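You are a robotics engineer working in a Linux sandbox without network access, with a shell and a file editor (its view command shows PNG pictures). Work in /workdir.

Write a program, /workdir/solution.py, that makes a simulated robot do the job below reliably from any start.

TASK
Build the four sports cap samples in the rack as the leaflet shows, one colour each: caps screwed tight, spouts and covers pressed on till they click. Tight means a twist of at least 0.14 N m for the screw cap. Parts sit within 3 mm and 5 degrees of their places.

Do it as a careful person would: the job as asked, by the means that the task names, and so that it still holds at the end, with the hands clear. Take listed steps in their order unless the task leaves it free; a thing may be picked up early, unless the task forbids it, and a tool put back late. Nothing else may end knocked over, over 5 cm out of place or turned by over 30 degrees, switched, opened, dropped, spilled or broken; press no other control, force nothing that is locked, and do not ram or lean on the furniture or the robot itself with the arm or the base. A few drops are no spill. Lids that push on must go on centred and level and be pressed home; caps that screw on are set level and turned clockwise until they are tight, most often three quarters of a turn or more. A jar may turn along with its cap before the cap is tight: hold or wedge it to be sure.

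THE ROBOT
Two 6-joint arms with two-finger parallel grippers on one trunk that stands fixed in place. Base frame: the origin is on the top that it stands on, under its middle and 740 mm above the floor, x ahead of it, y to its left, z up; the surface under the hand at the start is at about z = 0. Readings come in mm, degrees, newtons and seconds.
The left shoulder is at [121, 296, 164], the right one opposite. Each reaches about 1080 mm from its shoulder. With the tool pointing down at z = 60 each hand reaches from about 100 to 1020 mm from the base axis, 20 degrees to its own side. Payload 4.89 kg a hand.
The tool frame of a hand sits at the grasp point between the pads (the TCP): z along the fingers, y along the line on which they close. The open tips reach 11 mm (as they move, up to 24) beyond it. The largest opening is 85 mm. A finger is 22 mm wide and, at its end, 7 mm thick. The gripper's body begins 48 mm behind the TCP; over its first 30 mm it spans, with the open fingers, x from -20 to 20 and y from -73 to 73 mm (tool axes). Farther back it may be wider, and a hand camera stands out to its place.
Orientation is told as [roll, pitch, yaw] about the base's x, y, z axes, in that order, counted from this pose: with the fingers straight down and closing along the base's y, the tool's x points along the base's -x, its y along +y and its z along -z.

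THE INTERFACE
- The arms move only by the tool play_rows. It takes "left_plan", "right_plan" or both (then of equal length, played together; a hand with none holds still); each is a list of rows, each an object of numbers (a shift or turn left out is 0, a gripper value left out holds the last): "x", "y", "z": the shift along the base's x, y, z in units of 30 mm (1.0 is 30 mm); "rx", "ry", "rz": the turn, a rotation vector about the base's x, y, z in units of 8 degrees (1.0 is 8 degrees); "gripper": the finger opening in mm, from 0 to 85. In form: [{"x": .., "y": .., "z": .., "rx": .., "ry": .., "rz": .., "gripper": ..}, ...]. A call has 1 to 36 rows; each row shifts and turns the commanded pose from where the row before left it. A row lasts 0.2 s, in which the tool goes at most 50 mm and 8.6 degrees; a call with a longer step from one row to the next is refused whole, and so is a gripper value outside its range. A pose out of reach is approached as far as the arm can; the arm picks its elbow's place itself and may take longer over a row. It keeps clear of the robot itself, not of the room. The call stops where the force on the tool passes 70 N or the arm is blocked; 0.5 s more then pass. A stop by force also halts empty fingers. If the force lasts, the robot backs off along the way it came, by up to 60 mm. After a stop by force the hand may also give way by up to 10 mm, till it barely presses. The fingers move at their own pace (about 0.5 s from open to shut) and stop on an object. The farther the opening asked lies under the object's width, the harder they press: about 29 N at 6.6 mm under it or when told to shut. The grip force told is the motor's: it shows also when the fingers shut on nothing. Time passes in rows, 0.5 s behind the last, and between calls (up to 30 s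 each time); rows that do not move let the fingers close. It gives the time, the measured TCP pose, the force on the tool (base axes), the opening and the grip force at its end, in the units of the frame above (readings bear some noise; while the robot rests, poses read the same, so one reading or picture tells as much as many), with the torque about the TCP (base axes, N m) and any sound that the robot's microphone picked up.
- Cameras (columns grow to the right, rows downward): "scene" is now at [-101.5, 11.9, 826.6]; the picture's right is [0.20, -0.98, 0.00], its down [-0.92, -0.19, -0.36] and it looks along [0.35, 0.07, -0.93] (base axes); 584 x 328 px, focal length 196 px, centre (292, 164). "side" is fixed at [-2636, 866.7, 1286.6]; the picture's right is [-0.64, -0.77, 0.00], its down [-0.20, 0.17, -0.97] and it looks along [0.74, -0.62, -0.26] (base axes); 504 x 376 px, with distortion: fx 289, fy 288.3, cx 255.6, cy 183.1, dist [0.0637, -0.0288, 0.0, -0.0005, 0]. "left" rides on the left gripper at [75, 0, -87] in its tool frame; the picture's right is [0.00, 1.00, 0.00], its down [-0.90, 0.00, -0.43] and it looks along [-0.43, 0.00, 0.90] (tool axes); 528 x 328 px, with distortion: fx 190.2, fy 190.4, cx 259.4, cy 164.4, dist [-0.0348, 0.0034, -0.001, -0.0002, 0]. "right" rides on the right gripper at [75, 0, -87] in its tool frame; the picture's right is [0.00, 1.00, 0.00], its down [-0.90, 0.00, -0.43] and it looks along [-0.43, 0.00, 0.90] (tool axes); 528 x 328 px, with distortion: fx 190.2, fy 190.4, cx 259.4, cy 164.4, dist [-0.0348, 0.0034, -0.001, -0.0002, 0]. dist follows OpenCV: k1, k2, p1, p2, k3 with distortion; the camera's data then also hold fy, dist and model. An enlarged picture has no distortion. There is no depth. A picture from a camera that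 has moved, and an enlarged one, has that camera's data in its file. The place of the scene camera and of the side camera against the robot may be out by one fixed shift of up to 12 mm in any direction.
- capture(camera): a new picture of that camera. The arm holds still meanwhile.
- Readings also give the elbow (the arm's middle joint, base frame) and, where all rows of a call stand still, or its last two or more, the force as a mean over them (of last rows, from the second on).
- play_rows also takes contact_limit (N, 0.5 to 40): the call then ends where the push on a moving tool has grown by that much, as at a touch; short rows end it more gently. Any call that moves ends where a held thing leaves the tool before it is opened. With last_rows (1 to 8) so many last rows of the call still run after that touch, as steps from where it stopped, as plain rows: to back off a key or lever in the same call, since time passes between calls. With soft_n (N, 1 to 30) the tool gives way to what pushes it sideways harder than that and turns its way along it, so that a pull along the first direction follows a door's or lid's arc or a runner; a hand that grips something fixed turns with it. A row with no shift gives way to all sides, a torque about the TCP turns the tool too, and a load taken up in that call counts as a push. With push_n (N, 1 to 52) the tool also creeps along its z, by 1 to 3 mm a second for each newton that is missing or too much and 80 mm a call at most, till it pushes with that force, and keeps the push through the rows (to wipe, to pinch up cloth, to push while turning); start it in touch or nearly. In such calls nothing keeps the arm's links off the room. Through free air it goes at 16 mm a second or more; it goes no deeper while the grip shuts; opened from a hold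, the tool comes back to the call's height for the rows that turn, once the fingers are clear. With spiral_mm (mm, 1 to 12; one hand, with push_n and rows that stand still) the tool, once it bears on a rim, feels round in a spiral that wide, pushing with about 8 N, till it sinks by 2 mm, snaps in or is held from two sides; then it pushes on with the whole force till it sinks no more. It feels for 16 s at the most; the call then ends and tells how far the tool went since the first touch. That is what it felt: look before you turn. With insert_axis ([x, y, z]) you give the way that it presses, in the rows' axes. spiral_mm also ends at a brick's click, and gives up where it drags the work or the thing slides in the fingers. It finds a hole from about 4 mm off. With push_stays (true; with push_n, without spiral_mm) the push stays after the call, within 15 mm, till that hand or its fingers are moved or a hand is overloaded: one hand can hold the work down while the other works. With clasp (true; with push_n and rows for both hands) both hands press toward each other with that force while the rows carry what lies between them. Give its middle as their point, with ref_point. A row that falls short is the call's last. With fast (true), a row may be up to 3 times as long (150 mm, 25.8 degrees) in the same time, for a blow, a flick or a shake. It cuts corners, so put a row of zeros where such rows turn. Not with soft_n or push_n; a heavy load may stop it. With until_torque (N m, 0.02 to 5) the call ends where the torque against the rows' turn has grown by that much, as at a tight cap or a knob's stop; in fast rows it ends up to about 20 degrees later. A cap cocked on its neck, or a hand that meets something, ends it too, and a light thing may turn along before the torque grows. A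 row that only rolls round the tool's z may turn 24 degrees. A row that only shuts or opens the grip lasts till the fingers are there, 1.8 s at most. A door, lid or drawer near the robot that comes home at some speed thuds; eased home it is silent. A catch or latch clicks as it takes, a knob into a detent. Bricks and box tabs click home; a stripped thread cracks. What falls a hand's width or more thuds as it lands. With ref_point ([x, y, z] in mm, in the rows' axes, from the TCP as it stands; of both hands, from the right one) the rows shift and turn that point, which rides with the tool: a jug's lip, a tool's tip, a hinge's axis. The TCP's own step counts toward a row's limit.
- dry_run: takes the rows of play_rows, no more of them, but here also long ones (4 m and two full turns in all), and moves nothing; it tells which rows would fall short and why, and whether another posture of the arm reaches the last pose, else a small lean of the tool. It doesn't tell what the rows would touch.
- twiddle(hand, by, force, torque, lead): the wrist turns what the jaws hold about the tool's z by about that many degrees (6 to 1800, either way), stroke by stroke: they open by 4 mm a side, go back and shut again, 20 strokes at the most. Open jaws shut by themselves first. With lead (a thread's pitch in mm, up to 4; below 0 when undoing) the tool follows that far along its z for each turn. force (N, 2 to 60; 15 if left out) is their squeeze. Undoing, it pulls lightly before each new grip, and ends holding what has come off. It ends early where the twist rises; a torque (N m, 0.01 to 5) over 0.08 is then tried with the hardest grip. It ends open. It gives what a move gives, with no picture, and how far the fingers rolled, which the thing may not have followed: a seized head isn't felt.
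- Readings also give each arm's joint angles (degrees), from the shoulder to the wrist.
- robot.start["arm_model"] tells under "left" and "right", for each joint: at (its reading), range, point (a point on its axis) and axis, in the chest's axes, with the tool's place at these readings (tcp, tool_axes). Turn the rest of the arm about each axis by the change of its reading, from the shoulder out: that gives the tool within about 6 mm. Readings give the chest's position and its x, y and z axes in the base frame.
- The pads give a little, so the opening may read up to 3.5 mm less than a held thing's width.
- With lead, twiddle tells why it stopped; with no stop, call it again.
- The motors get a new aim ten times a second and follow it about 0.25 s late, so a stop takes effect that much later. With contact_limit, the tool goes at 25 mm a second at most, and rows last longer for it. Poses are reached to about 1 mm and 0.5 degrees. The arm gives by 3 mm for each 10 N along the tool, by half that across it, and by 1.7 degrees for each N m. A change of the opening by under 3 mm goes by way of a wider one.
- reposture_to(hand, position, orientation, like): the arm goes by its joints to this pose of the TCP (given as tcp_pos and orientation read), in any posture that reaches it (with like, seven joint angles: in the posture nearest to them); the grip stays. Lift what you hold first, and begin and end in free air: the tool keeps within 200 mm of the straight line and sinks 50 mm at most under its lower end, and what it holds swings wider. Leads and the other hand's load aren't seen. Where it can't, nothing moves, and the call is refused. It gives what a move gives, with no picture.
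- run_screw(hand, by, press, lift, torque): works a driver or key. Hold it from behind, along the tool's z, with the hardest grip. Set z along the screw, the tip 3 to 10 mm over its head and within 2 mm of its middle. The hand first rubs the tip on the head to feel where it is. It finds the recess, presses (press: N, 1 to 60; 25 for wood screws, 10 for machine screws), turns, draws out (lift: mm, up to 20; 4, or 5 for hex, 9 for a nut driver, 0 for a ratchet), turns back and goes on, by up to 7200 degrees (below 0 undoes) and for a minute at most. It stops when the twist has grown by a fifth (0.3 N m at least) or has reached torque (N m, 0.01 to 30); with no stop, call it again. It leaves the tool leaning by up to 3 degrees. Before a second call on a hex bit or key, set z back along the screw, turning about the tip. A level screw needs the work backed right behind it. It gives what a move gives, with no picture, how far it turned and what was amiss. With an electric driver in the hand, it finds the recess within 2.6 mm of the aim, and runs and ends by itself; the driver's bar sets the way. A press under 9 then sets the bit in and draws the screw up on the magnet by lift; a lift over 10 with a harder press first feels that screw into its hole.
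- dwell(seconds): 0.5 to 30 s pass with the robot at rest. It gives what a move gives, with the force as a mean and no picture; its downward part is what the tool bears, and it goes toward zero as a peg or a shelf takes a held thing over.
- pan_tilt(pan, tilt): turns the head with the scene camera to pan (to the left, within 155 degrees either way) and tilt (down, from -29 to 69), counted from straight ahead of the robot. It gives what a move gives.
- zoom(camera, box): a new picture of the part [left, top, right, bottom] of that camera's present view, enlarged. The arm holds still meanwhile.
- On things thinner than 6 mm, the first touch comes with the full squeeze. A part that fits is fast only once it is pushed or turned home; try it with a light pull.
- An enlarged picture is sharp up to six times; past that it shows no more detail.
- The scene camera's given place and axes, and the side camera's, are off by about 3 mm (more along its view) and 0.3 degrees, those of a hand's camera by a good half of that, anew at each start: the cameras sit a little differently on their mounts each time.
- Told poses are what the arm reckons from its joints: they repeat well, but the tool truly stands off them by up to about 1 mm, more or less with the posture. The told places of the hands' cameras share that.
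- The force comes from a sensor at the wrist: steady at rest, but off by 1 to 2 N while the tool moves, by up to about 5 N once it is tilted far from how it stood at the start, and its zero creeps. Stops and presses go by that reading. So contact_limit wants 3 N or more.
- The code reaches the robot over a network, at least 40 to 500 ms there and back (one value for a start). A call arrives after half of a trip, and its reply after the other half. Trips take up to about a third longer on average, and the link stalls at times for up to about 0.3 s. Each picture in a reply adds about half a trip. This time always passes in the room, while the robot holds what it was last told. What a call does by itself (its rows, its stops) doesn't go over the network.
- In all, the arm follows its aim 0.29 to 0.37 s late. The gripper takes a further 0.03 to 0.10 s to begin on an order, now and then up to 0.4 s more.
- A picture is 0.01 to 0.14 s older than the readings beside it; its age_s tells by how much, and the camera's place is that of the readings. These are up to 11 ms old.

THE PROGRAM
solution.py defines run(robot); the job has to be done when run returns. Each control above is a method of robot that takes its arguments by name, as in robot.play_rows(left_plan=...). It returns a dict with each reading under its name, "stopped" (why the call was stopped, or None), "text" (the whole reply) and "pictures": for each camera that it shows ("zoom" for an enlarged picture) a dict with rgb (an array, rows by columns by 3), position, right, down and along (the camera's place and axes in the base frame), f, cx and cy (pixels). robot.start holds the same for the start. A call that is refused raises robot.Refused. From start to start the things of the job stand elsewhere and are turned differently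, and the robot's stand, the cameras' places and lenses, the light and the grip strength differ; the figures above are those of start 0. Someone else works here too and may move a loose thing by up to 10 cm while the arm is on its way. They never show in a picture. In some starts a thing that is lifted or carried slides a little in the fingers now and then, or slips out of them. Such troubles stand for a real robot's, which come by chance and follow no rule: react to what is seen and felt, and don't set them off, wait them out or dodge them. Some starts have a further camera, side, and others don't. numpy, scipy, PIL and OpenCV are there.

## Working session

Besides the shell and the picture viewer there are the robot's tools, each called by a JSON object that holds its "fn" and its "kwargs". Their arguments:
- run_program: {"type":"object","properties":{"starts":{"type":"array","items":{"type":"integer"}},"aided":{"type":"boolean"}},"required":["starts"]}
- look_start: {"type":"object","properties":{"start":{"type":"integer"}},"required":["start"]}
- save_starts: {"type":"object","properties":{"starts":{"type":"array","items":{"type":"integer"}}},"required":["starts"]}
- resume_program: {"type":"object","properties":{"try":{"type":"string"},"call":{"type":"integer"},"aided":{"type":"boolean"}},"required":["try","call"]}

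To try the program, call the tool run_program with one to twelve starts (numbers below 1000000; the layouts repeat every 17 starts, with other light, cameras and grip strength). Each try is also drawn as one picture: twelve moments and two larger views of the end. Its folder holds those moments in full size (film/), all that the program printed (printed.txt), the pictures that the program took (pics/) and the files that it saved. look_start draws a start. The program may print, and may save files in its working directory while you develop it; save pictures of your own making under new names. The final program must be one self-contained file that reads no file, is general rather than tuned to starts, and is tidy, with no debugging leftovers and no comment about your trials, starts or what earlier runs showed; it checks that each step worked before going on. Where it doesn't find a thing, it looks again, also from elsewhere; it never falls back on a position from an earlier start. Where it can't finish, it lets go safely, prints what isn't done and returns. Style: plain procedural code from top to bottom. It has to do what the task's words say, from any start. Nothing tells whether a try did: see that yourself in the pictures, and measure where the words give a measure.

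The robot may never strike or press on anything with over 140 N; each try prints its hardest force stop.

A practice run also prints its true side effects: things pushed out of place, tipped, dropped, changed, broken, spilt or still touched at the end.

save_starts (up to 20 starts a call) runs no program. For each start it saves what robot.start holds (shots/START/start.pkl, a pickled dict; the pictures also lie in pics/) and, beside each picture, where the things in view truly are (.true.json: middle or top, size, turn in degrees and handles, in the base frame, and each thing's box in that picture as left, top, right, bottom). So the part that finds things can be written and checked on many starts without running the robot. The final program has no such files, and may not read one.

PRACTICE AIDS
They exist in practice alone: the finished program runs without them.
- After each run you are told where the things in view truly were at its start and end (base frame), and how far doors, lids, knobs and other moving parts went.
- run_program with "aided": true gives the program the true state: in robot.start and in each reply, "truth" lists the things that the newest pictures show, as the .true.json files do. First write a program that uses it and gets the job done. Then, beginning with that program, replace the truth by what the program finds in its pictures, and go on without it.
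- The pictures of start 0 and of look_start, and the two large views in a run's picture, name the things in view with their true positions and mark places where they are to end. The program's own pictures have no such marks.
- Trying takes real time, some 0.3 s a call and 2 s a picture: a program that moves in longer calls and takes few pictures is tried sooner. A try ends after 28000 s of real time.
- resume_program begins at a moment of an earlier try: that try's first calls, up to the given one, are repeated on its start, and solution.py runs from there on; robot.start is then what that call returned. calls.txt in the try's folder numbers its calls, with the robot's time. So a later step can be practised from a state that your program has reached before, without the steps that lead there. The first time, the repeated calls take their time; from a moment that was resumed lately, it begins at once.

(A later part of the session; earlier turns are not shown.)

```bash
cd /workdir && cat src/40_find.py src/45_look.py
```

```text
# ---------------------------------------------------------------- finding things

def open_labels(picture, sought=None):
    """The picture's colour labels, with -1 where it shows the robot or a known thing other than the sought one."""
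    width, height = picture["size"]
    coarse = np.stack(np.meshgrid(np.arange(1.5, width, 4), np.arange(1.5, height, 4)), -1)
    points = at_height(picture, coarse.reshape(-1, 2), 0.0)
    known = hidden(picture["eye"], points, picture["robot"])
    known |= ((points - picture["eye"]) @ picture["axes"][:, 2] < 0) | (box_gap(points, BENCH) > 0)
    if sample_capsules():
        known |= hidden(picture["eye"], points, beads(sample_capsules())[:2])
    for centre, axes, half in (box for name, box in state["boxes"].items() if name != sought):
        start, rays = (picture["eye"] - centre) @ axes, (points - picture["eye"]) @ axes + 1e-9
        ends = (np.array([-half - 2, half + 2])[:, None] - start) / rays
        known |= np.maximum(ends.min(0).max(1), 0) < np.minimum(ends.max(0).min(1), 1)
    known = cv2.resize(known.reshape(coarse.shape[:2]).astype(np.uint8), (int(width), int(height)),
                       interpolation=cv2.INTER_NEAREST)
    return np.where(known, -1, picture["label"])


def label_at(picture, labels, points):
    pixels = project(picture, points)
    return np.where(in_frame(picture, pixels, 0), sample(labels, pixels), -1)


def match_patches(pictures, sought, z, patches, count):
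    """The places (x, y, yaw) at which a pattern best fits the bench, seen from above at height z.

    Patches are (x, y, half length, half width, weight), with a weight above 0 for a thing, below 0 for bare bench.
    """
    low, high = BENCH[0] - BENCH[2], BENCH[0] + BENCH[2]
    xs, ys = np.arange(low[0], high[0], 4.0), np.arange(low[1], high[1], 4.0)
    cells = np.stack(np.meshgrid(xs, ys, [z], indexing="ij"), -1)[:, :, 0]
    labels = np.array([label_at(picture, open_labels(picture, sought), cells) for picture in pictures])
    evidence = np.where((labels == 0).any(0), -1, (labels > 0).any(0)).astype(np.float32)
    reach = int(max(np.hypot(abs(p[0]) + p[2], abs(p[1]) + p[3]) for p in patches) / 4) + 1
    offsets = 4.0 * np.stack(np.meshgrid(*[np.arange(-reach, reach + 1)] * 2, indexing="ij"), -1)
    found = []
    for yaw in range(0, 360, 3):
        local = offsets @ rot(UP, yaw)[:2, :2]
        masks = [(np.abs(local - patch[:2]) <= patch[2:4]).all(2) for patch in patches]
        kernel = sum(patch[4] * mask / mask.sum() for patch, mask in zip(patches, masks))
        score = cv2.filter2D(evidence, -1, kernel.astype(np.float32), borderType=cv2.BORDER_CONSTANT)
        i, j = np.unravel_index(np.argmax(score), score.shape)
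        found.append((float(score[i, j]), np.array([xs[i], ys[j], yaw])))
    places = []
    for score, place in sorted(found, key=lambda entry: -entry[0]):
        if score > 0.55 * sum(abs(patch[4]) for patch in patches) and len(places) < count and all(
                np.hypot(*(place - old)[:2]) > 40 or abs((place[2] - old[2] + 180) % 360 - 180) > 30 for old in places):
            places.append(place)
    return places


def island(length, width):
    """The pattern of a block with bare bench around it."""
    x, y = length / 2, width / 2
    return [(0, 0, x, y, 1)] + [patch for side in (-1, 1) for patch in
                                ((0, side * (y + 8), x, 7, -0.3), (side * (x + 8), 0, 7, y, -0.2))]


def find_leaflet(pictures):
    """The leaflet is known by its lower edge, from which it leans back."""
    half = LEAFLET_SIZE[1] / 2
    pattern = [(30, 0, 30, half, 1), (-12, 0, 12, half, -0.5)] + [
        (10, side * (half + 16), 14, 14, -0.3) for side in (-1, 1)]
    for place in match_patches(pictures, "leaflet", 0.0, pattern, 1):
        axes = rot(UP, place[2]) @ rot([0, 1, 0], LEAFLET_LEAN)
        state["boxes"]["leaflet"] = np.r_[place[:2], 0] + axes @ (LEAFLET_SIZE * [0.45, 0, 0.5]), axes, LEAFLET_SIZE / 2


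def fit_rack(pictures, guess, spread):
    return fit_edges(lambda rack: [(picture, *rack_edges(rack)) for picture in pictures], guess, spread, 3)


def set_rack(rack):
    state["rack"] = rack
    state["boxes"]["rack"] = box_at(rack, RACK_SIZE)


def colour_at(pictures, points):
    """The label that most of these points have, or None."""
    labels = np.concatenate([label_at(picture, picture["label"], points)[
        ~hidden(picture["eye"], points, picture["robot"])] for picture in pictures])
    return tuple(SHADES)[np.bincount(labels[labels >= 0]).argmax()] if (labels >= 0).sum() > 3 else None


def find_rack(pictures):
    """Find the rack, and from its tags the hole of each colour."""
    fits = [fit_rack(pictures, place, (14, 14, 4))
            for place in match_patches(pictures, "rack", RACK_SIZE[2], island(*RACK_SIZE[:2]), 6)]
    for rack, met in sorted(fits, key=lambda fit: -fit[1]):
        tags = [colour_at(pictures, stroke(on_rack(rack, x - 15, TAG_SIDE, RACK_SIZE[2]),
                                           on_rack(rack, x + 15, TAG_SIDE, RACK_SIZE[2]), 9)[0]) for x in HOLES]
        if met > 0.3 and set(tags) == set(COLOURS):
            state["holes"] = dict(zip(tags, HOLES))
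            set_rack(rack)
            return


def slot_pose(cradle, x):
    """Foot and axis of a preform in the cradle."""
    return on_rack(cradle, x, -length_of("preform") / 2, CRADLE_HEIGHT), heading(cradle[2] + 90)


def fit_cradle(pictures, guess, slots, spread):
    def model(cradle):
        return [(picture, *edges) for picture in pictures for edges in
                [outline_edges(cradle, CRADLE_SIZE)] +
                [part_edges("preform", *slot_pose(cradle, x), picture["eye"]) for x in slots]]
    return fit_edges(model, guess, spread, 3)


def find_cradle(pictures):
    """Find the cradle and the colour of the preform in each of its slots."""
    slots = list(state["slots"].values()) or SLOTS
    fits = [fit_cradle(pictures, place, slots, (12, 12, 5))
            for place in match_patches(pictures, "cradle", 8.0, island(*CRADLE_SIZE[:2]), 4)]
    for cradle, met in sorted(fits, key=lambda fit: -fit[1]):
        found = {}
        # An empty slot looks grey too, so of two slots with one colour that with the clearer outline counts.
        for x in sorted(slots, key=lambda x: fit_cradle(pictures, cradle, [x], (1, 1, 0.5))[1]):
            foot, axis = slot_pose(cradle, x)
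            colour = colour_at(pictures, stroke(foot + 15 * axis, foot + 65 * axis, 9)[0])
            if colour in (state["slots"] or COLOURS):
                found[colour] = x
        if met > 0.2 and len(found) > len(slots) / 2:
            state["slots"] = found
            set_cradle(cradle)
            return


def set_cradle(cradle):
    state["cradle"] = cradle
    state["boxes"]["cradle"] = box_at(cradle, CRADLE_SIZE + [6, 8, 38])
    for colour, x in state["slots"].items():
        state["loose"][colour, "preform"] = slot_pose(cradle, x)


def outline_score(picture, labels, colour, kind, feet, axis):
    """For each foot: how well the part's outline has its colour inside and the bench outside, from 0 to 1."""
    heights, radii = np.array(PROFILE[kind], float).T
    angles = np.linspace(0, 2 * np.pi, 24, endpoint=False)[:, None]
    sight = unit(feet + axis * heights[-1] / 2 - picture["eye"])[:, None]
    across = unit(np.cross(sight, [0.6, 0.8, 0.0]))
    outward = np.cos(angles) * across + np.sin(angles) * np.cross(sight, across)
    lift = (outward @ axis)[..., None]
    corner = np.argmax(heights * lift + radii * np.sqrt(1.0001 - lift ** 2), 2)[..., None]
    rim = feet[:, None] + heights[corner] * axis + radii[corner] * unit(outward - lift * axis)
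    score = np.zeros(len(feet))
    for margin in (0.5 + 0.5 * picture["eye"][2] / picture["f"]) * np.array([1, 2, 3.5]):
        inner, outer = (label_at(picture, labels, rim + side * margin * outward) for side in (-1, 1))
        wrong, right = (inner == 0) | (outer == colour), (inner == colour) & (outer == 0)
        score += np.where(wrong, 0, np.where(right, 1, 0.45)).mean(1) / 3
    return score


def resting_poses(kind):
    """The ways in which a part can rest on the bench: the height of its middle and the axes it may have."""
    if kind == "preform":
        return [(14.3, [unit(heading(yaw) + 0.08 * UP) for yaw in range(0, 360, 4)])]
    return [(length_of(kind) / 2, [UP]), (length_of(kind) / 2, [-UP]),
            (radius_of(kind), [heading(yaw) for yaw in range(0, 360, 15)])]


def fit_part(picture, kind, foot, axis, spread=(3, 3, 6)):
    """Shift and turn a resting part onto its edges. Gives its foot and axis, and the share of edges met."""
    def pose(values):
        turned = rot(UP, values[2]) @ axis
        return foot + np.r_[values[:2], 0] + (axis - turned) * length_of(kind) / 2, turned

    values, met = fit_edges(lambda v: [(picture, *part_edges(kind, *pose(v), picture["eye"]))], np.zeros(3), spread, 2)
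    return *pose(values), met


def top_fits(picture, kind, foot, axis):
    """+1 if a standing part's top looks right (a dark bore in caps and spouts, none in covers), -1 if not."""
    top = foot + length_of(kind) * axis
    middle, ring = (project(picture, circle(top, heading(0), heading(90), r, 16)[0]) for r in (1.2, 7.5))
    if axis[2] < 0.9 or not in_frame(picture, ring).all():
        return 0
    middle, ring = sample(picture["light"], middle), sample(picture["light"], ring)
    if kind == "cover":
        return 1 if min(middle.min(), ring.min()) > 0.7 * np.median(ring) else -1
    return 1 if np.median(middle) < 0.7 * np.median(ring) else -1


def find_parts(pictures, colour):
    """The parts of one colour that the pictures show on the bench, as {kind: (foot, axis)}."""
    index, guesses = tuple(SHADES).index(colour), []
    for picture in pictures:
        labels = open_labels(picture)
        scale = picture["f"] / picture["eye"][2]
        depth = ndimage.distance_transform_edt(ndimage.binary_fill_holes(labels == index)) / scale
        cores, count = ndimage.label((depth > 5) & (depth > ndimage.maximum_filter(depth, int(8 * scale) + 1) - 3))
        for pixels in (np.argwhere(cores == i + 1)[:, ::-1] for i in range(count)):
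            span = np.linalg.norm(np.ptp(pixels, axis=0)) / scale
            pixels = pixels[::1 + len(pixels) // 150]
            for kind in KINDS[:1] if 40 < span < 120 else KINDS[1:] if span <= 40 else ():
                for z, axes in resting_poses(kind):
                    feet = [at_height(picture, pixels, z) - axis * length_of(kind) / 2 for axis in axes]
                    scores = np.array([outline_score(picture, labels, index, kind, *pose) for pose in zip(feet, axes)])
                    i, j = np.unravel_index(np.argmax(scores), scores.shape)
                    if scores[i, j] > 0.55:
                        foot, axis, met = fit_part(picture, kind, feet[i][j], axes[i])
                        guesses.append((scores[i, j] + met + 0.3 * top_fits(picture, kind, foot, axis), kind, foot, axis))
    found, taken = {}, []
    for score, kind, foot, axis in sorted(guesses, key=lambda guess: -guess[0]):
        middle = foot + axis * length_of(kind) / 2
        if score > 1.15 and kind not in found and all(np.hypot(*(middle - place)[:2]) > 20 for place in taken):
            found[kind] = foot, axis
            taken.append(middle)
    return found
# ---------------------------------------------------------------- looking

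def zoom(hand, box):
    must(slide(hand, aim_of(hand)[0]))
    return prepare(hand, order("zoom", camera=hand, box=[float(edge) for edge in box])["pictures"]["zoom"])


def look(hand, points, margin):
    """An enlarged picture of these points, with a margin in mm around them."""
    lens = state["robot"].start["pictures"][hand]
    size = np.array(np.shape(lens["rgb"])[1::-1], float)
    eye, axes = camera_at(*pose_of(hand), state["mount"][hand])
    seen = (np.atleast_2d(points) - eye) @ axes
    depth = np.maximum(seen[:, 2:], 30)
    low, high = ((lens["cx"], lens["cy"]) + lens["f"] * (seen[:, :2] + side * margin) / depth for side in (-1, 1))
    low, high = np.clip(low.min(0), 0, size), np.clip(high.max(0), 0, size)
    half = size / 2 * np.clip(((high - low) / size).max(), 0.2, 0.9)
    middle = np.clip((low + high) / 2, half + 1, size - half - 1)
    return zoom(hand, np.r_[middle - half, middle + half])


def behind(picture, capsules=()):
    """The picture with the held part and these capsules added to what hides things in it."""
    capsules = list(capsules) + (part_capsules(state["held"]["kind"], *held_pose()) if state["held"] else [])
    if not capsules:
        return picture
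    return {**picture, "robot": tuple(np.concatenate(pair) for pair in zip(picture["robot"], beads(capsules)))}


def view_from(hand, point, height, yaws):
    """Bring a hand over a point, fingers down, at one of these yaws or as near to it as there is room."""
    ways = [(tool_axes(yaw), np.r_[point[:2], height] + shift, 3 * np.linalg.norm(shift)) for yaw in yaws
            for shift in [0 * UP] + [60 * heading(angle) for angle in range(0, 360, 60)]]
    axes, stops, costs = (np.array(column) for column in zip(*ways))
    best = choose(hand, axes, stops[:, None], 85, load=load_of(hand), costs=costs)
    if best:
        go_to(hand, best[2], 85)
    return best is not None


def view_with_any_hand(point, height, turn):
    """Bring a hand over a point, turned by about this much from how it stands. Gives the hand, or None."""
    for hand in sorted(HANDS, key=is_parked):
        if view_from(hand, point, height, azimuth(-pose_of(hand)[1][:, 0]) + turn + np.arange(-90, 91, 30)):
            return hand
    return None


def note_parts(pictures):
    for colour in COLOURS:
        for kind, pose in find_parts(pictures, colour).items():
            if (colour, kind) not in state["built"]:
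                state["loose"][colour, kind] = pose
                if kind == "preform":
                    state["slots"].pop(colour, None)


def missing_parts():
    held = state["held"] and (state["held"]["colour"], state["held"]["kind"])
    return [(colour, kind) for kind in KINDS for colour in COLOURS
            if (colour, kind) not in [*state["loose"], *state["built"], held]]


def survey():
    """Look over the whole bench, and once more from other places if something is still missing."""
    pictures = []
    for places in SURVEYS:
        for hand, x, y, yaw in places:
            posture = inverse(hand, [x, y, SURVEY_HEIGHT], tool_axes(yaw), 1)[0]
            if can_swing_to(hand, posture[0]):
                go_to(hand, posture, 85)
                pictures.append(behind(zoom(hand, SURVEY_BOX)))
        find_leaflet(pictures)
        find_rack(pictures)
        if state["slots"] or "cradle" not in state["boxes"]:
            find_cradle(pictures)
        note_parts(pictures)
        if len(state["boxes"]) == 3 and not missing_parts():
            break
    if "rack" not in state["boxes"] or "leaflet" not in state["boxes"]:
        raise Trouble("the rack or the leaflet is not to be seen")
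    state["floor"] = TRAVEL_FLOOR


def lose_rack():
    del state["boxes"]["rack"]
    raise Trouble("the rack is not where it was")


def calibrate(hand):
    """Fit the camera's seat on the hand together with the rack's place, from views at different turns."""
    pictures = []
    for turn in (90, 180, 270, 0):
        centre = on_rack(state["rack"], 0, 0, RACK_SIZE[2])
        if len(pictures) < 3 and view_from(hand, centre, 220, state["rack"][2] + turn + np.array([-15, 0, 15])):
            pictures.append(behind(look(hand, centre, 100), sample_capsules()))

    def model(values):
        seats = [dict(zip(("eye", "axes"), camera_at(*picture["tool"], values[3:]))) for picture in pictures]
        return [({**picture, **seat}, *rack_edges(values[:3])) for picture, seat in zip(pictures, seats)]

    values = np.r_[state["rack"], state["mount"][hand]]
    for search in (3, 0, 0) if len(pictures) > 1 else ():
        values, met = fit_edges(model, values, (7, 7, 2, 2, 2, 3, 0.3, 0.3, 0.3), search)
        if met < 0.55 and not search:
            lose_rack()
    print('calibrate', hand, len(pictures), (values[3:] - state["mount"][hand]).round(2))  #DEV
    set_rack(values[:3])
    state["mount"][hand] = values[3:]
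    state["calibrated"].add(hand)


def check_rack(picture):
    """Follow the rack's small shifts."""
    rack, met = fit_rack([behind(picture, sample_capsules())], state["rack"], (6, 6, 2))
    print('  rack', (rack - state["rack"]).round(1), round(met, 2), end='')  #DEV
    if met < 0.4:
        lose_rack()
    set_rack(rack)


def fit_sample(picture, colour, kind, rise=0.5):
    """A sample's axis and the height of its uppermost part's foot, or None if that part is not of this kind."""
    pivot, picture = hole_of(colour, PIVOT), behind(picture)

    def model(values):
        axis = unit(np.r_[values[:2], 70.0])
        foot = pivot + (SEAT[kind] + values[2] - PIVOT) * axis
        points, directions, visible = part_edges(kind, foot, axis, picture["eye"])
        return [(picture, points, directions, visible & (points[:, 2] > 70))]

    values, met = fit_edges(model, np.zeros(3), (5.5, 5.5, rise), 2 if rise < 2 else 3)
    print('  sample', values.round(1), round(met, 2), end='')  #DEV
    return (unit(np.r_[values[:2], 70.0]), SEAT[kind] + values[2]) if met > 0.53 else None


def see_sample(hand, colour, kind):
    picture = look(hand, [hole_of(colour, RACK_SIZE[2]), hole_of(colour, SEAT[kind] + length_of(kind))], 35)
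    check_rack(picture)
    return fit_sample(picture, colour, kind, 5)


def check_held(picture):
    """Measure how the part sits in the fingers. Gives how far it has slid, or None if it cannot be made out."""
    held, (tcp, axes) = state["held"], picture["tool"]
    height = GRIP_HEIGHT[held["kind"]]

    def pose(values):
        axis = rot([0, 1, 0], values[2]) @ held["axis"]
        return held["foot"] + [values[0], values[3], values[1]] + height * (held["axis"] - axis), axis

    def model(values):
        foot, axis = pose(values)
        return [(picture, *part_edges(held["kind"], tcp + axes @ foot, axes @ axis, picture["eye"]))]

    def worth(fit):
        return fit[1] - 0.015 * np.linalg.norm(fit[0][:3])

    fits = [fit_edges(model, np.zeros(4), (1, 1, 1, 0.5), search) for search in (0, 3)]
    if max(map(worth, fits)) < (0.62 if held["kind"] == "preform" else 0.72):
        fits += [fit_edges(model, (x, z, turn, 0), (2.5, 2.5, 4, 0.5), 3)
                 for x in (-5, 0, 5) for z in (-5, 0, 5) for turn in (-8, 0, 8)]
    values, met = max(fits, key=worth)
    print('  held', values.round(1), round(met, 2), len(fits), end='')  #DEV
    if met < 0.45:
        return None
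    held["foot"], held["axis"] = pose(values)
    return np.linalg.norm(values[:3])
```

```bash
cd /workdir && cat src/50_carry.py; cat build.sh dev/rec.py
```

```text
# ---------------------------------------------------------------- picking up and setting down

def opening_for(kind):
    return GRIP_WIDTH[kind] + 19


def lean_of(axis_in_hand):
    """The tilt of the hand at which a part held along this axis stands upright."""
    return -np.degrees(np.arctan2(axis_in_hand[..., 0], -axis_in_hand[..., 2]))


def resting_tilt(kind, axis_in_hand):
    """The tilt at which a held part is put down: upright if the hand can do that, else lying."""
    lean = lean_of(axis_in_hand)
    return lean if abs(lean) < (72 if kind == "preform" else 50) else lean - 90 * np.sign(lean)


def grasp_point(kind, foot, axis, axes):
    """Where the TCP goes so that the pads take the part deeply and miss the bench, now and when it is put down."""
    grip = foot + GRIP_HEIGHT[kind] * axis
    tilt = resting_tilt(kind, axis @ axes)
    height = GRIP_HEIGHT[kind] if tilt == lean_of(axis @ axes) else GRIP_WIDTH[kind] / 2
    depths = [(z - 3 - 9 * np.sqrt(1.0001 - cosine ** 2)) / cosine
              for z, cosine in ((grip[2], -axes[2, 2]), (height, np.cos(np.radians(tilt))))]
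    return grip - (finger_reach(GRIP_WIDTH[kind]) - min(*depths, 12)) * axes[:, 2]


def plan_pick(hand, colour, kind, pose, most):
    """The best grasp with at most this angle to the part's axis, as (effort, tool axes, hover posture), or None."""
    foot, axis = pose
    yaws = np.arange(0, 360, 10) if abs(axis[2]) > 0.7 else azimuth(axis) + np.array([0, 180])
    tilts = (0, 20, 30, 40, 45) if kind == "preform" else (0, 15, 30, 45)
    axes = np.array([tool_axes(yaw, tilt) for yaw in yaws for tilt in sorted({*tilts, *np.negative(tilts)})])
    lean = np.abs(lean_of(axis @ axes))
    axes, costs = axes[lean < most], 5 * np.abs(lean[lean < most] - 48 * (kind == "preform"))
    if not len(axes):
        return None
    grasps = np.array([grasp_point(kind, foot, axis, option) for option in axes])
    back = axes[:, :, 2] * ((hover_height(axes) - grasps[:, 2]) / axes[:, 2, 2])[:, None]
    stops = np.stack([grasps + share * back for share in (1, 0.7, 0.45, 0.2, 0)], 1)
    skip = [(colour, kind)]
    if kind == "preform" and colour in state["slots"]:
        skip += ["cradle"] + [(name, kind) for name in state["slots"]]
    best = choose(hand, axes, stops, opening_for(kind), skip, costs=costs)
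    return best and (best[0], axes[best[1]], best[2])


def plan_place(hand, kind, hold, foot, tilt, yaws, skip=(), turning=False):
    """The best hover posture over the place where a held part's foot is to be, as (effort, posture), or None."""
    load = part_capsules(kind, *hold)
    axes = np.array([tool_axes(yaw, tilt) for yaw in yaws])
    goal = foot - axes @ hold[0]
    lift = UP * (hover_height(axes, load) - goal[:, 2])[:, None]
    away = -45 * axes[:, :, 2]
    stops = np.stack([goal + lift - 20 * axes[:, :, 0] * (abs(tilt) < 20), goal + lift, goal + lift / 2, goal,
                      goal + away, goal + away + lift / 2, goal + away * [1, 1, 0] + lift], 1)
    costs = 0.5 * CLOCKWISE[hand] * np.nan_to_num(inverse(hand, goal, axes, 1)[:, 5]) + 90 if turning else 0.0
    best = choose(hand, axes, stops, GRIP_WIDTH[kind] + 12, skip, costs=costs)
    return best and (best[0], best[2])


def locate(hand, colour, kind):
    """Look closely at where a part is thought to be. Gives its pose, or None if it is not there any more."""
    foot, axis = state["loose"].pop((colour, kind))
    middle = state["last_seen"] = foot + axis * length_of(kind) / 2
    if kind == "preform" and colour in state["slots"]:
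        picture = look(hand, middle, 85)
        cradle, met = fit_cradle([picture], state["cradle"], state["slots"].values(), (6, 6, 2))
        *pose, part_met = fit_part(picture, kind, *slot_pose(cradle, state["slots"][colour]), (2, 2, 1))
        print('  cradle', (cradle - state["cradle"]).round(1), round(met, 2), round(part_met, 2), end='')  #DEV
        if part_met > 0.25 and colour_at([picture], stroke(middle - 30 * axis, middle + 20 * axis, 15)[0]) == colour:
            set_cradle(cradle)
            state["loose"][colour, kind] = tuple(pose)
    else:
        pose = find_parts([look(hand, middle, 15 + length_of(kind) * 0.7)], colour).get(kind)
        if pose:
            print('  part', (pose[0] - foot).round(1), round(pose[1][2], 1), end='')  #DEV
            state["loose"][colour, kind] = pose
    return state["loose"].get((colour, kind))


def is_holding(hand, kind):
    return -4.5 < opening_of(hand) - GRIP_WIDTH[kind] < 2.5


def pick(hand, colour, kind, axes, posture):
    """Look at a part from above, take it and lift it."""
    before = state["loose"][colour, kind]
    go_to(hand, posture, opening_for(kind))
    pose = locate(hand, colour, kind)
    if not pose or np.linalg.norm(pose[0] - before[0]) > 8 or pose[1] @ before[1] < 0.98:
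        raise Trouble("it is not where it was")
    if abs(pose[1][2]) < 0.7:
        axes = rot(UP, azimuth(pose[1]) - azimuth(before[1])) @ axes
    hover, grasp = aim_of(hand)[0], grasp_point(kind, *pose, axes)
    near = grasp + axes[:, 2] * 38 / axes[2, 2]
    must(slide(hand, near, axes))
    stop = slide(hand, grasp, step=5, rest=1, contact_limit=7)
    if not stop:
        tcp, axes = pose_of(hand)
        set_grip(hand, 0)
        print('  width', opening_of(hand), end='')  #DEV
    if stop or not is_holding(hand, kind):
        set_grip(hand, opening_for(kind))
        must(slide(hand, hover))
        raise Trouble("the fingers did not get it")
    foot, axis = state["loose"].pop((colour, kind))
    if kind == "preform":
        state["slots"].pop(colour, None)
    state["held"] = {"hand": hand, "colour": colour, "kind": kind,
                     "foot": (foot - tcp) @ axes * [1, 0, 1], "axis": unit(axis @ axes * [1, 0, 1])}
    lifted = grasp + 4 * UP, aim_of(hand)[1]
    must(follow(hand, [lifted] + line(lifted, hover, lifted[1])))
    raise_hand(hand)


def tool_for(foot, axis, axes):
    """The tool pose, turned the least from these axes, that brings the held part to this foot and axis."""
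    axes = Rotation.align_vectors(axis, axes @ state["held"]["axis"])[0].as_matrix() @ axes
    return foot - axes @ state["held"]["foot"], axes


def let_go(hand, kind):
    """Open the fingers, draw them back and rise."""
    state["last_seen"], state["held"] = held_pose()[0], None
    set_grip(hand, GRIP_WIDTH[kind] + 12)
    tcp, axes = aim_of(hand)
    must(slide(hand, tcp - 45 * axes[:, 2], step=15))
    raise_hand(hand)


def free_spots():
    """Places on the bench with room around them, the roomiest and most central first."""
    spots = np.array([(x, y, 15.0) for x in range(180, 560, 30) for y in range(-330, 331, 30)])
    scene = scene_for(HANDS[0], 0, parked=True)
    room = np.min([capsule_gaps(spots, scene["capsules"]).min(1)] + [box_gap(spots, box) for box in scene["boxes"]], 0)
    rank = 4 * np.minimum(room, 90) - np.linalg.norm(spots - on_rack(state["rack"], 0), axis=1) / 4
    return [spots[i] * [1, 1, 0] for i in np.argsort(-rank) if room[i] > 45]


def plan_set_down(hand):
    """A free spot from which the held part can be taken further, as (hover posture, foot, axis)."""
    held = state["held"]
    colour, kind, lean = held["colour"], held["kind"], lean_of(held["axis"])
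    upright = kind != "preform" and abs(lean) < 50
    tilt = lean if upright else lean - 90 * np.sign(lean)
    for spot in free_spots()[:40]:
        for yaws in [range(0, 360, 10)] if upright else [[yaw] for yaw in range(0, 360, 45)]:
            axis = UP if upright else tool_axes(yaws[0], tilt) @ held["axis"]
            foot = spot if upright else spot + radius_of(kind) * UP - GRIP_HEIGHT[kind] * axis
            plan = plan_place(hand, kind, (held["foot"], held["axis"]), foot, tilt, yaws)
            if plan and (plan_step(colour, kind, (foot, axis)) if upright or kind == "preform"
                         else plan_pick(hand, colour, kind, (foot, axis), 50)):
                return plan[1], foot, axis
    raise Trouble("there is no free spot to put it down")


def set_down(hand):
    """Put the held part on the bench, upright if the grasp allows."""
    held = state["held"]
    posture, foot, axis = plan_set_down(hand)
    go_to(hand, posture)
    goal = foot - aim_of(hand)[1] @ held["foot"]
    must(slide(hand, [goal[0], goal[1], aim_of(hand)[0][2]]))
    must(slide(hand, goal + 15 * UP))
    slide(hand, goal - 4 * UP, step=1.5, contact_limit=4)
    state["loose"][held["colour"], held["kind"]] = foot, axis
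    state["aim"][hand] = None
    let_go(hand, held["kind"])
#!/bin/bash
# ./build.sh dev [extra.py] | final
cd /workdir
python3 - "$@" <<'P'
import sys,glob,re
parts=[open(f).read().rstrip()+'\n' for f in sorted(glob.glob('src/*.py'))]
s='\n\n'.join(parts)
if sys.argv[1]=='final':
    s=''.join(l for l in s.splitlines(True) if not l.rstrip().endswith('#DEV'))
else:
    s=''.join(l.replace('print(','dprint(') if l.rstrip().endswith('#DEV') else l for l in s.splitlines(True))
    s+=open('dev/rec.py').read()
    for f in sys.argv[2:]: s+='\n'+open(f).read()
open('solution.py','w').write(s); compile(s,'solution.py','exec'); print(len(s.splitlines()),'lines')
P

# ---- dev recorder
import pickle,time,copy,inspect,traceback
LOG=[]
import builtins
DEVF=open('dev.txt','w')
def dprint(*a,**k): builtins.print(*a,**k,file=DEVF,flush=True)
def print(*a,**k):
    dprint('!! call',state.get('calls'),*a,**k); builtins.print(*[str(x)[:900 if 'Traceback' in str(x) else 110] for x in a],**k)
_order=order
def order(name,**k):
    state['calls']=state.get('calls',0)+1
    r=_order(name,**k)
    if r.get('heard') and 'snap' not in str(r['heard']): dprint('  HEARD',r['heard'],'call',state['calls'])
    if name in('zoom','capture'):
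        tag=[f.function for f in inspect.stack(0)[1:7]]
        rr={a:b for a,b in r.items() if a!='pictures'}
        rr['pictures']={n:{**p,'rgb':cv2.imencode('.png',np.asarray(p['rgb']))[1]} for n,p in r['pictures'].items()}
        LOG.append(dict(tag=tag,note=state.get('note'),hand=k.get('camera'),box=k.get('box'),reply=rr,call=state['calls'],
            readings={a:b for a,b in state['readings'].items() if a not in('pictures','text','truth')},
            state=copy.deepcopy({a:b for a,b in state.items() if a not in('robot','readings','truth')})))
    if 'truth' in r: state['truth']=r['truth']
    return r
def dump(): pickle.dump(LOG,open('log.pkl','wb'))
_run=run
def run(robot):
    try: _run(robot)
    except Exception: print(traceback.format_exc())
    print('end clock',state['readings']['clock'],'calls',state['calls'],'cpu',round(time.process_time()))
    dump()
```

```bash
cd /workdir && cat src/60_build.py
```

```text
# ---------------------------------------------------------------- building the samples

def mounting_foot(colour, kind):
    """Where the fingers bring a part's foot. They leave a preform a little high, to miss the rack."""
    return hole_of(colour, SEAT[kind] + 12 * (kind == "preform"))


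def plan_mount(hand, colour, kind, hold):
    return plan_place(hand, kind, hold, mounting_foot(colour, kind), lean_of(hold[1]),
                      state["rack"][2] + np.arange(0, 360, 10), [colour, "rack"] if kind == "preform" else [colour], kind == "cap")


def plan_step(colour, kind, pose):
    """The best way to take a part and mount it with the same hand, as (effort, hand, axes, posture), or None."""
    ways = []
    for hand in HANDS:
        grasp = plan_pick(hand, colour, kind, pose, 72 if kind == "preform" else 2)
        if grasp:
            hold = (pose[0] - grasp_point(kind, *pose, grasp[1])) @ grasp[1], pose[1] @ grasp[1]
            mount = plan_mount(hand, colour, kind, hold)
            if mount:
                ways.append((grasp[0] + mount[0], hand, *grasp[1:]))
    return min(ways, key=lambda way: way[0], default=None)


def bring_to(hand, colour, axis, height):
    """From above, bring the held part's foot to this height on the sample's axis."""
    tcp, axes = tool_for(hole_of(colour, PIVOT) + (height - PIVOT) * axis, axis, aim_of(hand)[1])
    must(slide(hand, [tcp[0], tcp[1], aim_of(hand)[0][2]], axes))
    must(slide(hand, tcp + 8 * axis))
    settle_at(hand, tcp, axes)


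def sink(hand, axis, height, force):
    """Lower the held part's foot along the axis to this height, or till it meets this force. Gives its height."""
    stop = slide(hand, aim_of(hand)[0] + (height - held_pose()[0][2]) * axis, step=1.2, rest=1, contact_limit=force)
    print('  foot', held_pose()[0][2].round(1), (stop or '')[:8], reading(hand, 'ft_force'), state["sounds"], end='')  #DEV
    if not is_holding(hand, state["held"]["kind"]):
        raise Trouble("it slipped out of the fingers")
    return held_pose()[0][2]


def stand_upright(hand, colour, height):
    """Bring the sample, held by its uppermost part, to the middle of its hole, with no load on it."""
    must(slide(hand, *tool_for(hole_of(colour, height), UP, aim_of(hand)[1]), step=3, rest=1))


def press_on(hand, colour, kind, axis):
    """Press a spout or a cover on till it clicks."""
    state["sounds"] = ""
    height = sink(hand, axis, SEAT[kind] - 5, 16)
    if "snap" not in state["sounds"] and height < SEAT[kind] + 5:
        height = sink(hand, axis, SEAT[kind] - 9, 25)
    if "snap" not in state["sounds"] and height > SEAT[kind] + 0.7:
        raise Trouble("it did not click")
    stand_upright(hand, colour, height + 0.5)


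def plan_stroke(hand, colour, lean):
    """The axis to which the sample is tipped, and the angles from and to which the hand can turn the cap there."""
    pivot, now, turns, ways = hole_of(colour, PIVOT), joints_of(hand), np.arange(-345, 346, 5), []

    def room_at(axis, opening):
        joints = inverse(hand, *tool_for(pivot + (SEAT["cap"] - PIVOT) * axis, axis, aim_of(hand)[1]), np.sign(now[4]))
        joints = now + (joints - now + 180) % 360 - 180 + np.outer(turns, [0, 0, 0, 0, 0, CLOCKWISE[hand]])
        return clearance(hand, joints, opening, scene_for(hand, 0, [colour]))

    runs = ndimage.label((room_at(UP, GRIP_WIDTH["cap"] + 9) > 1) | (turns == 0))[0]
    for side in (-1, 1):
        axis = rot(side * heading(state["rack"][2] + 90), lean) @ UP
        room = room_at(axis, GRIP_WIDTH["cap"])
        for span in ndimage.find_objects(ndimage.label((runs == runs[turns == 0]) & (room > 1))[0]):
            first, last = turns[span][[0, -1]]
            first = 0 if first <= 0 <= last - 120 else first
            worth = last - first + 6 * min(room[span].min(), 10) + 12 * (side != state["side"]) + 150 * (first == 0)
            ways.append((worth, side, axis, first, last))
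    if not ways:
        raise Trouble("there is no room to turn it")
    _, state["side"], axis, first, last = max(ways, key=lambda way: way[0])
    return axis, first, last


def expect_part(hand, colour, kind):
    """Count a part as held where the open fingers would take it from above."""
    foot = np.array([0, 0, finger_reach(GRIP_WIDTH[kind]) + 3])
    state["held"] = {"hand": hand, "colour": colour, "kind": kind, "foot": foot, "axis": -UP}


def close_on(hand, kind):
    set_grip(hand, 0)
    if not is_holding(hand, kind):
        let_go(hand, kind)
        raise Trouble("the fingers did not get it")


def regrip(hand, colour, height, angle):
    """Let go of the cap, roll the wrist clockwise by this angle and take the cap again."""
    set_grip(hand, GRIP_WIDTH["cap"] + 9)
    expect_part(hand, colour, "cap")
    tcp, axes = tool_for(hole_of(colour, height), UP, aim_of(hand)[1])
    poses = [(tcp, rot(UP, -turn) @ axes) for turn in np.linspace(0, angle, int(abs(angle) / 20) + 2)]
    must(follow(hand, line(aim_of(hand), tcp, axes) + poses + poses[-1:]))
    close_on(hand, "cap")


def turn_cap(hand, colour, height, axis, angle):
    """Turn the cap with the sample tipped hard against its hole, so that the preform cannot spin along.

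    Gives whether the twist rose to the limit, and the height of the cap's foot.
    """
    pivot = hole_of(colour, PIVOT)
    axes = tool_for(pivot, axis, aim_of(hand)[1])[1]

    def pose(turn):
        pressed = height - min(PITCH * turn / 360, max(height - SEAT["cap"], 0)) - 2.4
        return tool_for(pivot + (pressed - PIVOT) * axis, axis, rot(axis, -turn) @ axes)

    must(slide(hand, *pose(0), step=2.5, rest=1))
    print('\n  wedge', reading(hand, 'ft_force'), angle, 'j6', joints_of(hand)[5], end=' ')  #DEV
    stop = follow(hand, [pose(turn) for turn in np.arange(0, angle + 1, 6)], until_torque=TIGHT)
    height = PIVOT + np.linalg.norm(held_pose()[0] - pivot)
    print('->', reading(hand, 'ft_force'), 'j6', joints_of(hand)[5], 'h', round(height, 1), (stop or '')[30:60], end='')  #DEV
    stand_upright(hand, colour, height)
    return "torque" in (stop or ""), height


def screw_on(hand, colour, height):
    """Turn the cap stroke by stroke, till it is right down and has twice in a row resisted the full twist."""
    resisted = 0
    for count in range(9):
        axis, first, last = plan_stroke(hand, colour, 6 + 0.3 * max(count - 2, 0))
        if first:
            height = max(height, SEAT["cap"])
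            regrip(hand, colour, height, first)
        risen, height = turn_cap(hand, colour, height, axis, last - first)
        resisted = resisted + 1 if risen and height < SEAT["cap"] + 1.5 else 0
        if resisted == 2:
            return
    raise Trouble("it did not get tight")


def fasten(hand, colour, kind, axis):
    """Put the held part home from just over its seat, let go and see that it is there."""
    if kind == "preform":
        if sink(hand, axis, mounting_foot(colour, kind)[2], 16) > RACK_SIZE[2] - 13:
            raise Trouble("it did not enter the hole")
    elif kind == "cap":
        height = sink(hand, axis, SEAT[kind] - 2, 9)
        if height > SEAT[kind] + 8:
            raise Trouble("it did not go over the neck")
        try:
            screw_on(hand, colour, height)
        except Trouble:
            if state["held"]:
                let_go(hand, kind)
            raise
    else:
        press_on(hand, colour, kind, axis)
    let_go(hand, kind)
    seen = see_sample(hand, colour, kind)
    if not seen or abs(seen[1] - SEAT[kind]) > 2.5 or (kind == KINDS[-1] and seen[0][2] < np.cos(np.radians(1.6))):
        raise Trouble("it is not seen upright on its seat")
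    state["built"].append((colour, kind))


def mount(hand, colour, kind):
    """Hover over the sample, measure the held part, the rack and the sample, and put the part on."""
    plan = plan_mount(hand, colour, kind, (state["held"]["foot"], state["held"]["axis"]))
    if not plan:
        set_down(hand)
        raise Trouble("there is no room to mount it as it is held")
    go_to(hand, plan[1])
    foot, axis = held_pose()
    picture = look(hand, [foot, foot + length_of(kind) * axis, hole_of(colour, RACK_SIZE[2])], 24)
    slid = check_held(picture)
    if slid is None:
        set_down(hand)
    if slid is None or slid > 4:
        raise Trouble("it has slid in the fingers")
    check_rack(picture)
    if kind == "preform":
        axis, top = UP, RACK_SIZE[2] + 2
    else:
        below = KINDS[KINDS.index(kind) - 1]
        seen = fit_sample(picture, colour, below)
        if not seen:
            raise Trouble("the sample is not to be seen")
        axis, top = seen[0], SEAT[below] + length_of(below)
    bring_to(hand, colour, axis, top + 3)
    fasten(hand, colour, kind, axis)


def retake(colour, kind):
    """If a part is on its sample but not known to be fast, take it there and fasten it. Gives whether it is there."""
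    hand = view_with_any_hand(hole_of(colour, 0), 185, 120)
    if hand and hand not in state["calibrated"]:
        calibrate(hand)
        return retake(colour, kind)
    seen = hand and see_sample(hand, colour, kind)
    if seen and kind == "preform":
        state["built"].append((colour, kind))
    elif seen:
        expect_part(hand, colour, kind)
        plan = plan_mount(hand, colour, kind, (state["held"]["foot"], -UP))
        if not plan:
            raise Trouble("there is no room to take it again")
        set_grip(hand, GRIP_WIDTH[kind] + 14)
        go_to(hand, plan[1])
        bring_to(hand, colour, *seen)
        close_on(hand, kind)
        fasten(hand, colour, kind, seen[0])
    return bool(seen)


def fetch(colour, kind):
    """Take a part so that it can be mounted, or else move it to where that will be possible."""
    pose = state["loose"][colour, kind]
    way = plan_step(colour, kind, pose)
    if way:
        if way[1] not in state["calibrated"]:
            calibrate(way[1])
        pick(way[1], colour, kind, *way[2:])
        return
    ways = [(plan[0], hand, *plan[1:]) for hand in HANDS for plan in [plan_pick(hand, colour, kind, pose, 140)] if plan]
    if not ways:
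        raise Trouble("no hand can reach it")
    _, hand, axes, posture = min(ways, key=lambda way: way[0])
    pick(hand, colour, kind, axes, posture)
    set_down(hand)


def search(colour, kind):
    """Look for a part where it was last, then over the whole bench, then closely at one patch after another."""
    near = state["last_seen"]
    if np.hypot(*(near - hole_of(colour, 0))[:2]) < 60 and retake(colour, kind):
        return
    patches = sorted((np.array([x, y, 0.0]) for x in (120, 330, 540) for y in range(-440, 441, 220)),
                     key=lambda patch: np.linalg.norm(patch - near))
    for i, point in enumerate([near * [1, 1, 0]] * 2 + patches):
        if i == 2:
            survey()
        if (colour, kind) in state["loose"]:
            return
        hand = view_with_any_hand(point, 300, 180 * (i == 1))
        if hand:
            note_parts([look(hand, point, 170)])
    if (colour, kind) not in state["loose"]:
        raise Trouble("it is not to be found")


def recover():
    """After a trouble: note whether the part is still held, and bring both hands up."""
    state["aim"].clear()
    held = state["held"]
    if held and not is_holding(held["hand"], held["kind"]):
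        state["last_seen"], state["held"] = held_pose()[0], None
    for hand in HANDS:
        raise_hand(hand)


def attempt(name, step, *arguments):
    """Do one step. Gives whether it went without trouble."""
    try:
        if state["troubled"]:
            recover()
        step(*arguments)
        state["troubled"] = False
    except Trouble as trouble:
        print()  #DEV
        print(f"{name}: {trouble}")
        state["troubled"] = True
    return not state["troubled"]


def next_step(colour, kind):
    """Do what the present state asks for to bring this part nearer to its seat."""
    held = state["held"]
    if "rack" not in state["boxes"] or state["floor"] > TRAVEL_FLOOR:
        survey()
    elif held and (held["colour"], held["kind"]) != (colour, kind):
        set_down(held["hand"])
    elif held:
        mount(held["hand"], colour, kind)
    elif (colour, kind) in state["loose"]:
        fetch(colour, kind)
    else:
        search(colour, kind)


def lateness(colour, kind):
    """Within a step the easy parts go first, but the inner preforms before the outer ones, which would be in
    their way, and a sample that would hem in a shoulder goes last."""
    way = (colour, kind) in state["loose"] and plan_step(colour, kind, state["loose"][colour, kind])
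    outer = kind == "preform" and abs(state["holes"][colour]) == max(HOLES)
    hemming = any(np.hypot(*(hole_of(colour, 0) - ARM_BASE * MIRROR[hand])[:2]) < 225 for hand in HANDS)
    return (way[0] if way else 1000) + 2000 * outer + 2000 * hemming


def build(colour, kind):
    """Get one part onto its sample. After any trouble, go on from what is seen and felt."""
    print('\n==', colour, kind, state["readings"]["clock"], end='')  #DEV
    state["note"] = colour, kind  #DEV
    troubles = 0
    for _ in range(30):
        troubles += not attempt(f"{colour} {kind}", next_step, colour, kind)
        if (colour, kind) in state["built"] or troubles == 9:
            return


def begin():
    for hand in HANDS:
        must(slide(hand, np.r_[pose_of(hand)[0][:2], 380], step=45))
    survey()


def finish():
    """Put down what is still held and take both arms away."""
    if state["held"]:
        set_down(state["held"]["hand"])
    for hand in HANDS:
        if not is_parked(hand):
            travel(hand, parking(hand))


def run(robot):
    state.update(robot=robot, readings=robot.start, aim={}, sounds="", floor=280, mount={}, calibrated=set(),
                 boxes={}, loose={}, slots={}, built=[], held=None, side=1, last_seen=BENCH[0], troubled=False)
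    for hand in HANDS:
        (tcp, axes), lens = pose_of(hand), robot.start["pictures"][hand]
        turn = Rotation.from_matrix(axes.T @ np.array([lens["right"], lens["down"], lens["along"]]).T)
        state["mount"][hand] = np.r_[(lens["position"] - tcp) @ axes, turn.as_rotvec(degrees=True)]

    colours = list(COLOURS) if any(attempt("survey", begin) for _ in range(3)) else []
    print('missing', missing_parts(), end='')  #DEV
    for kind in KINDS:
        waiting = list(colours)
        while waiting:
            colour = min(waiting, key=lambda name: lateness(name, kind))
            waiting.remove(colour)
            build(colour, kind)
        colours = [colour for colour in colours if (colour, kind) in state["built"]]
    any(attempt("clearing the hands", finish) for _ in range(3))

    left_over = [f"{colour} {kind}" for colour in COLOURS for kind in KINDS if (colour, kind) not in state["built"]]
    print()  #DEV
    print("Not done: " + ", ".join(left_over) if left_over else "All four samples are built.")
```

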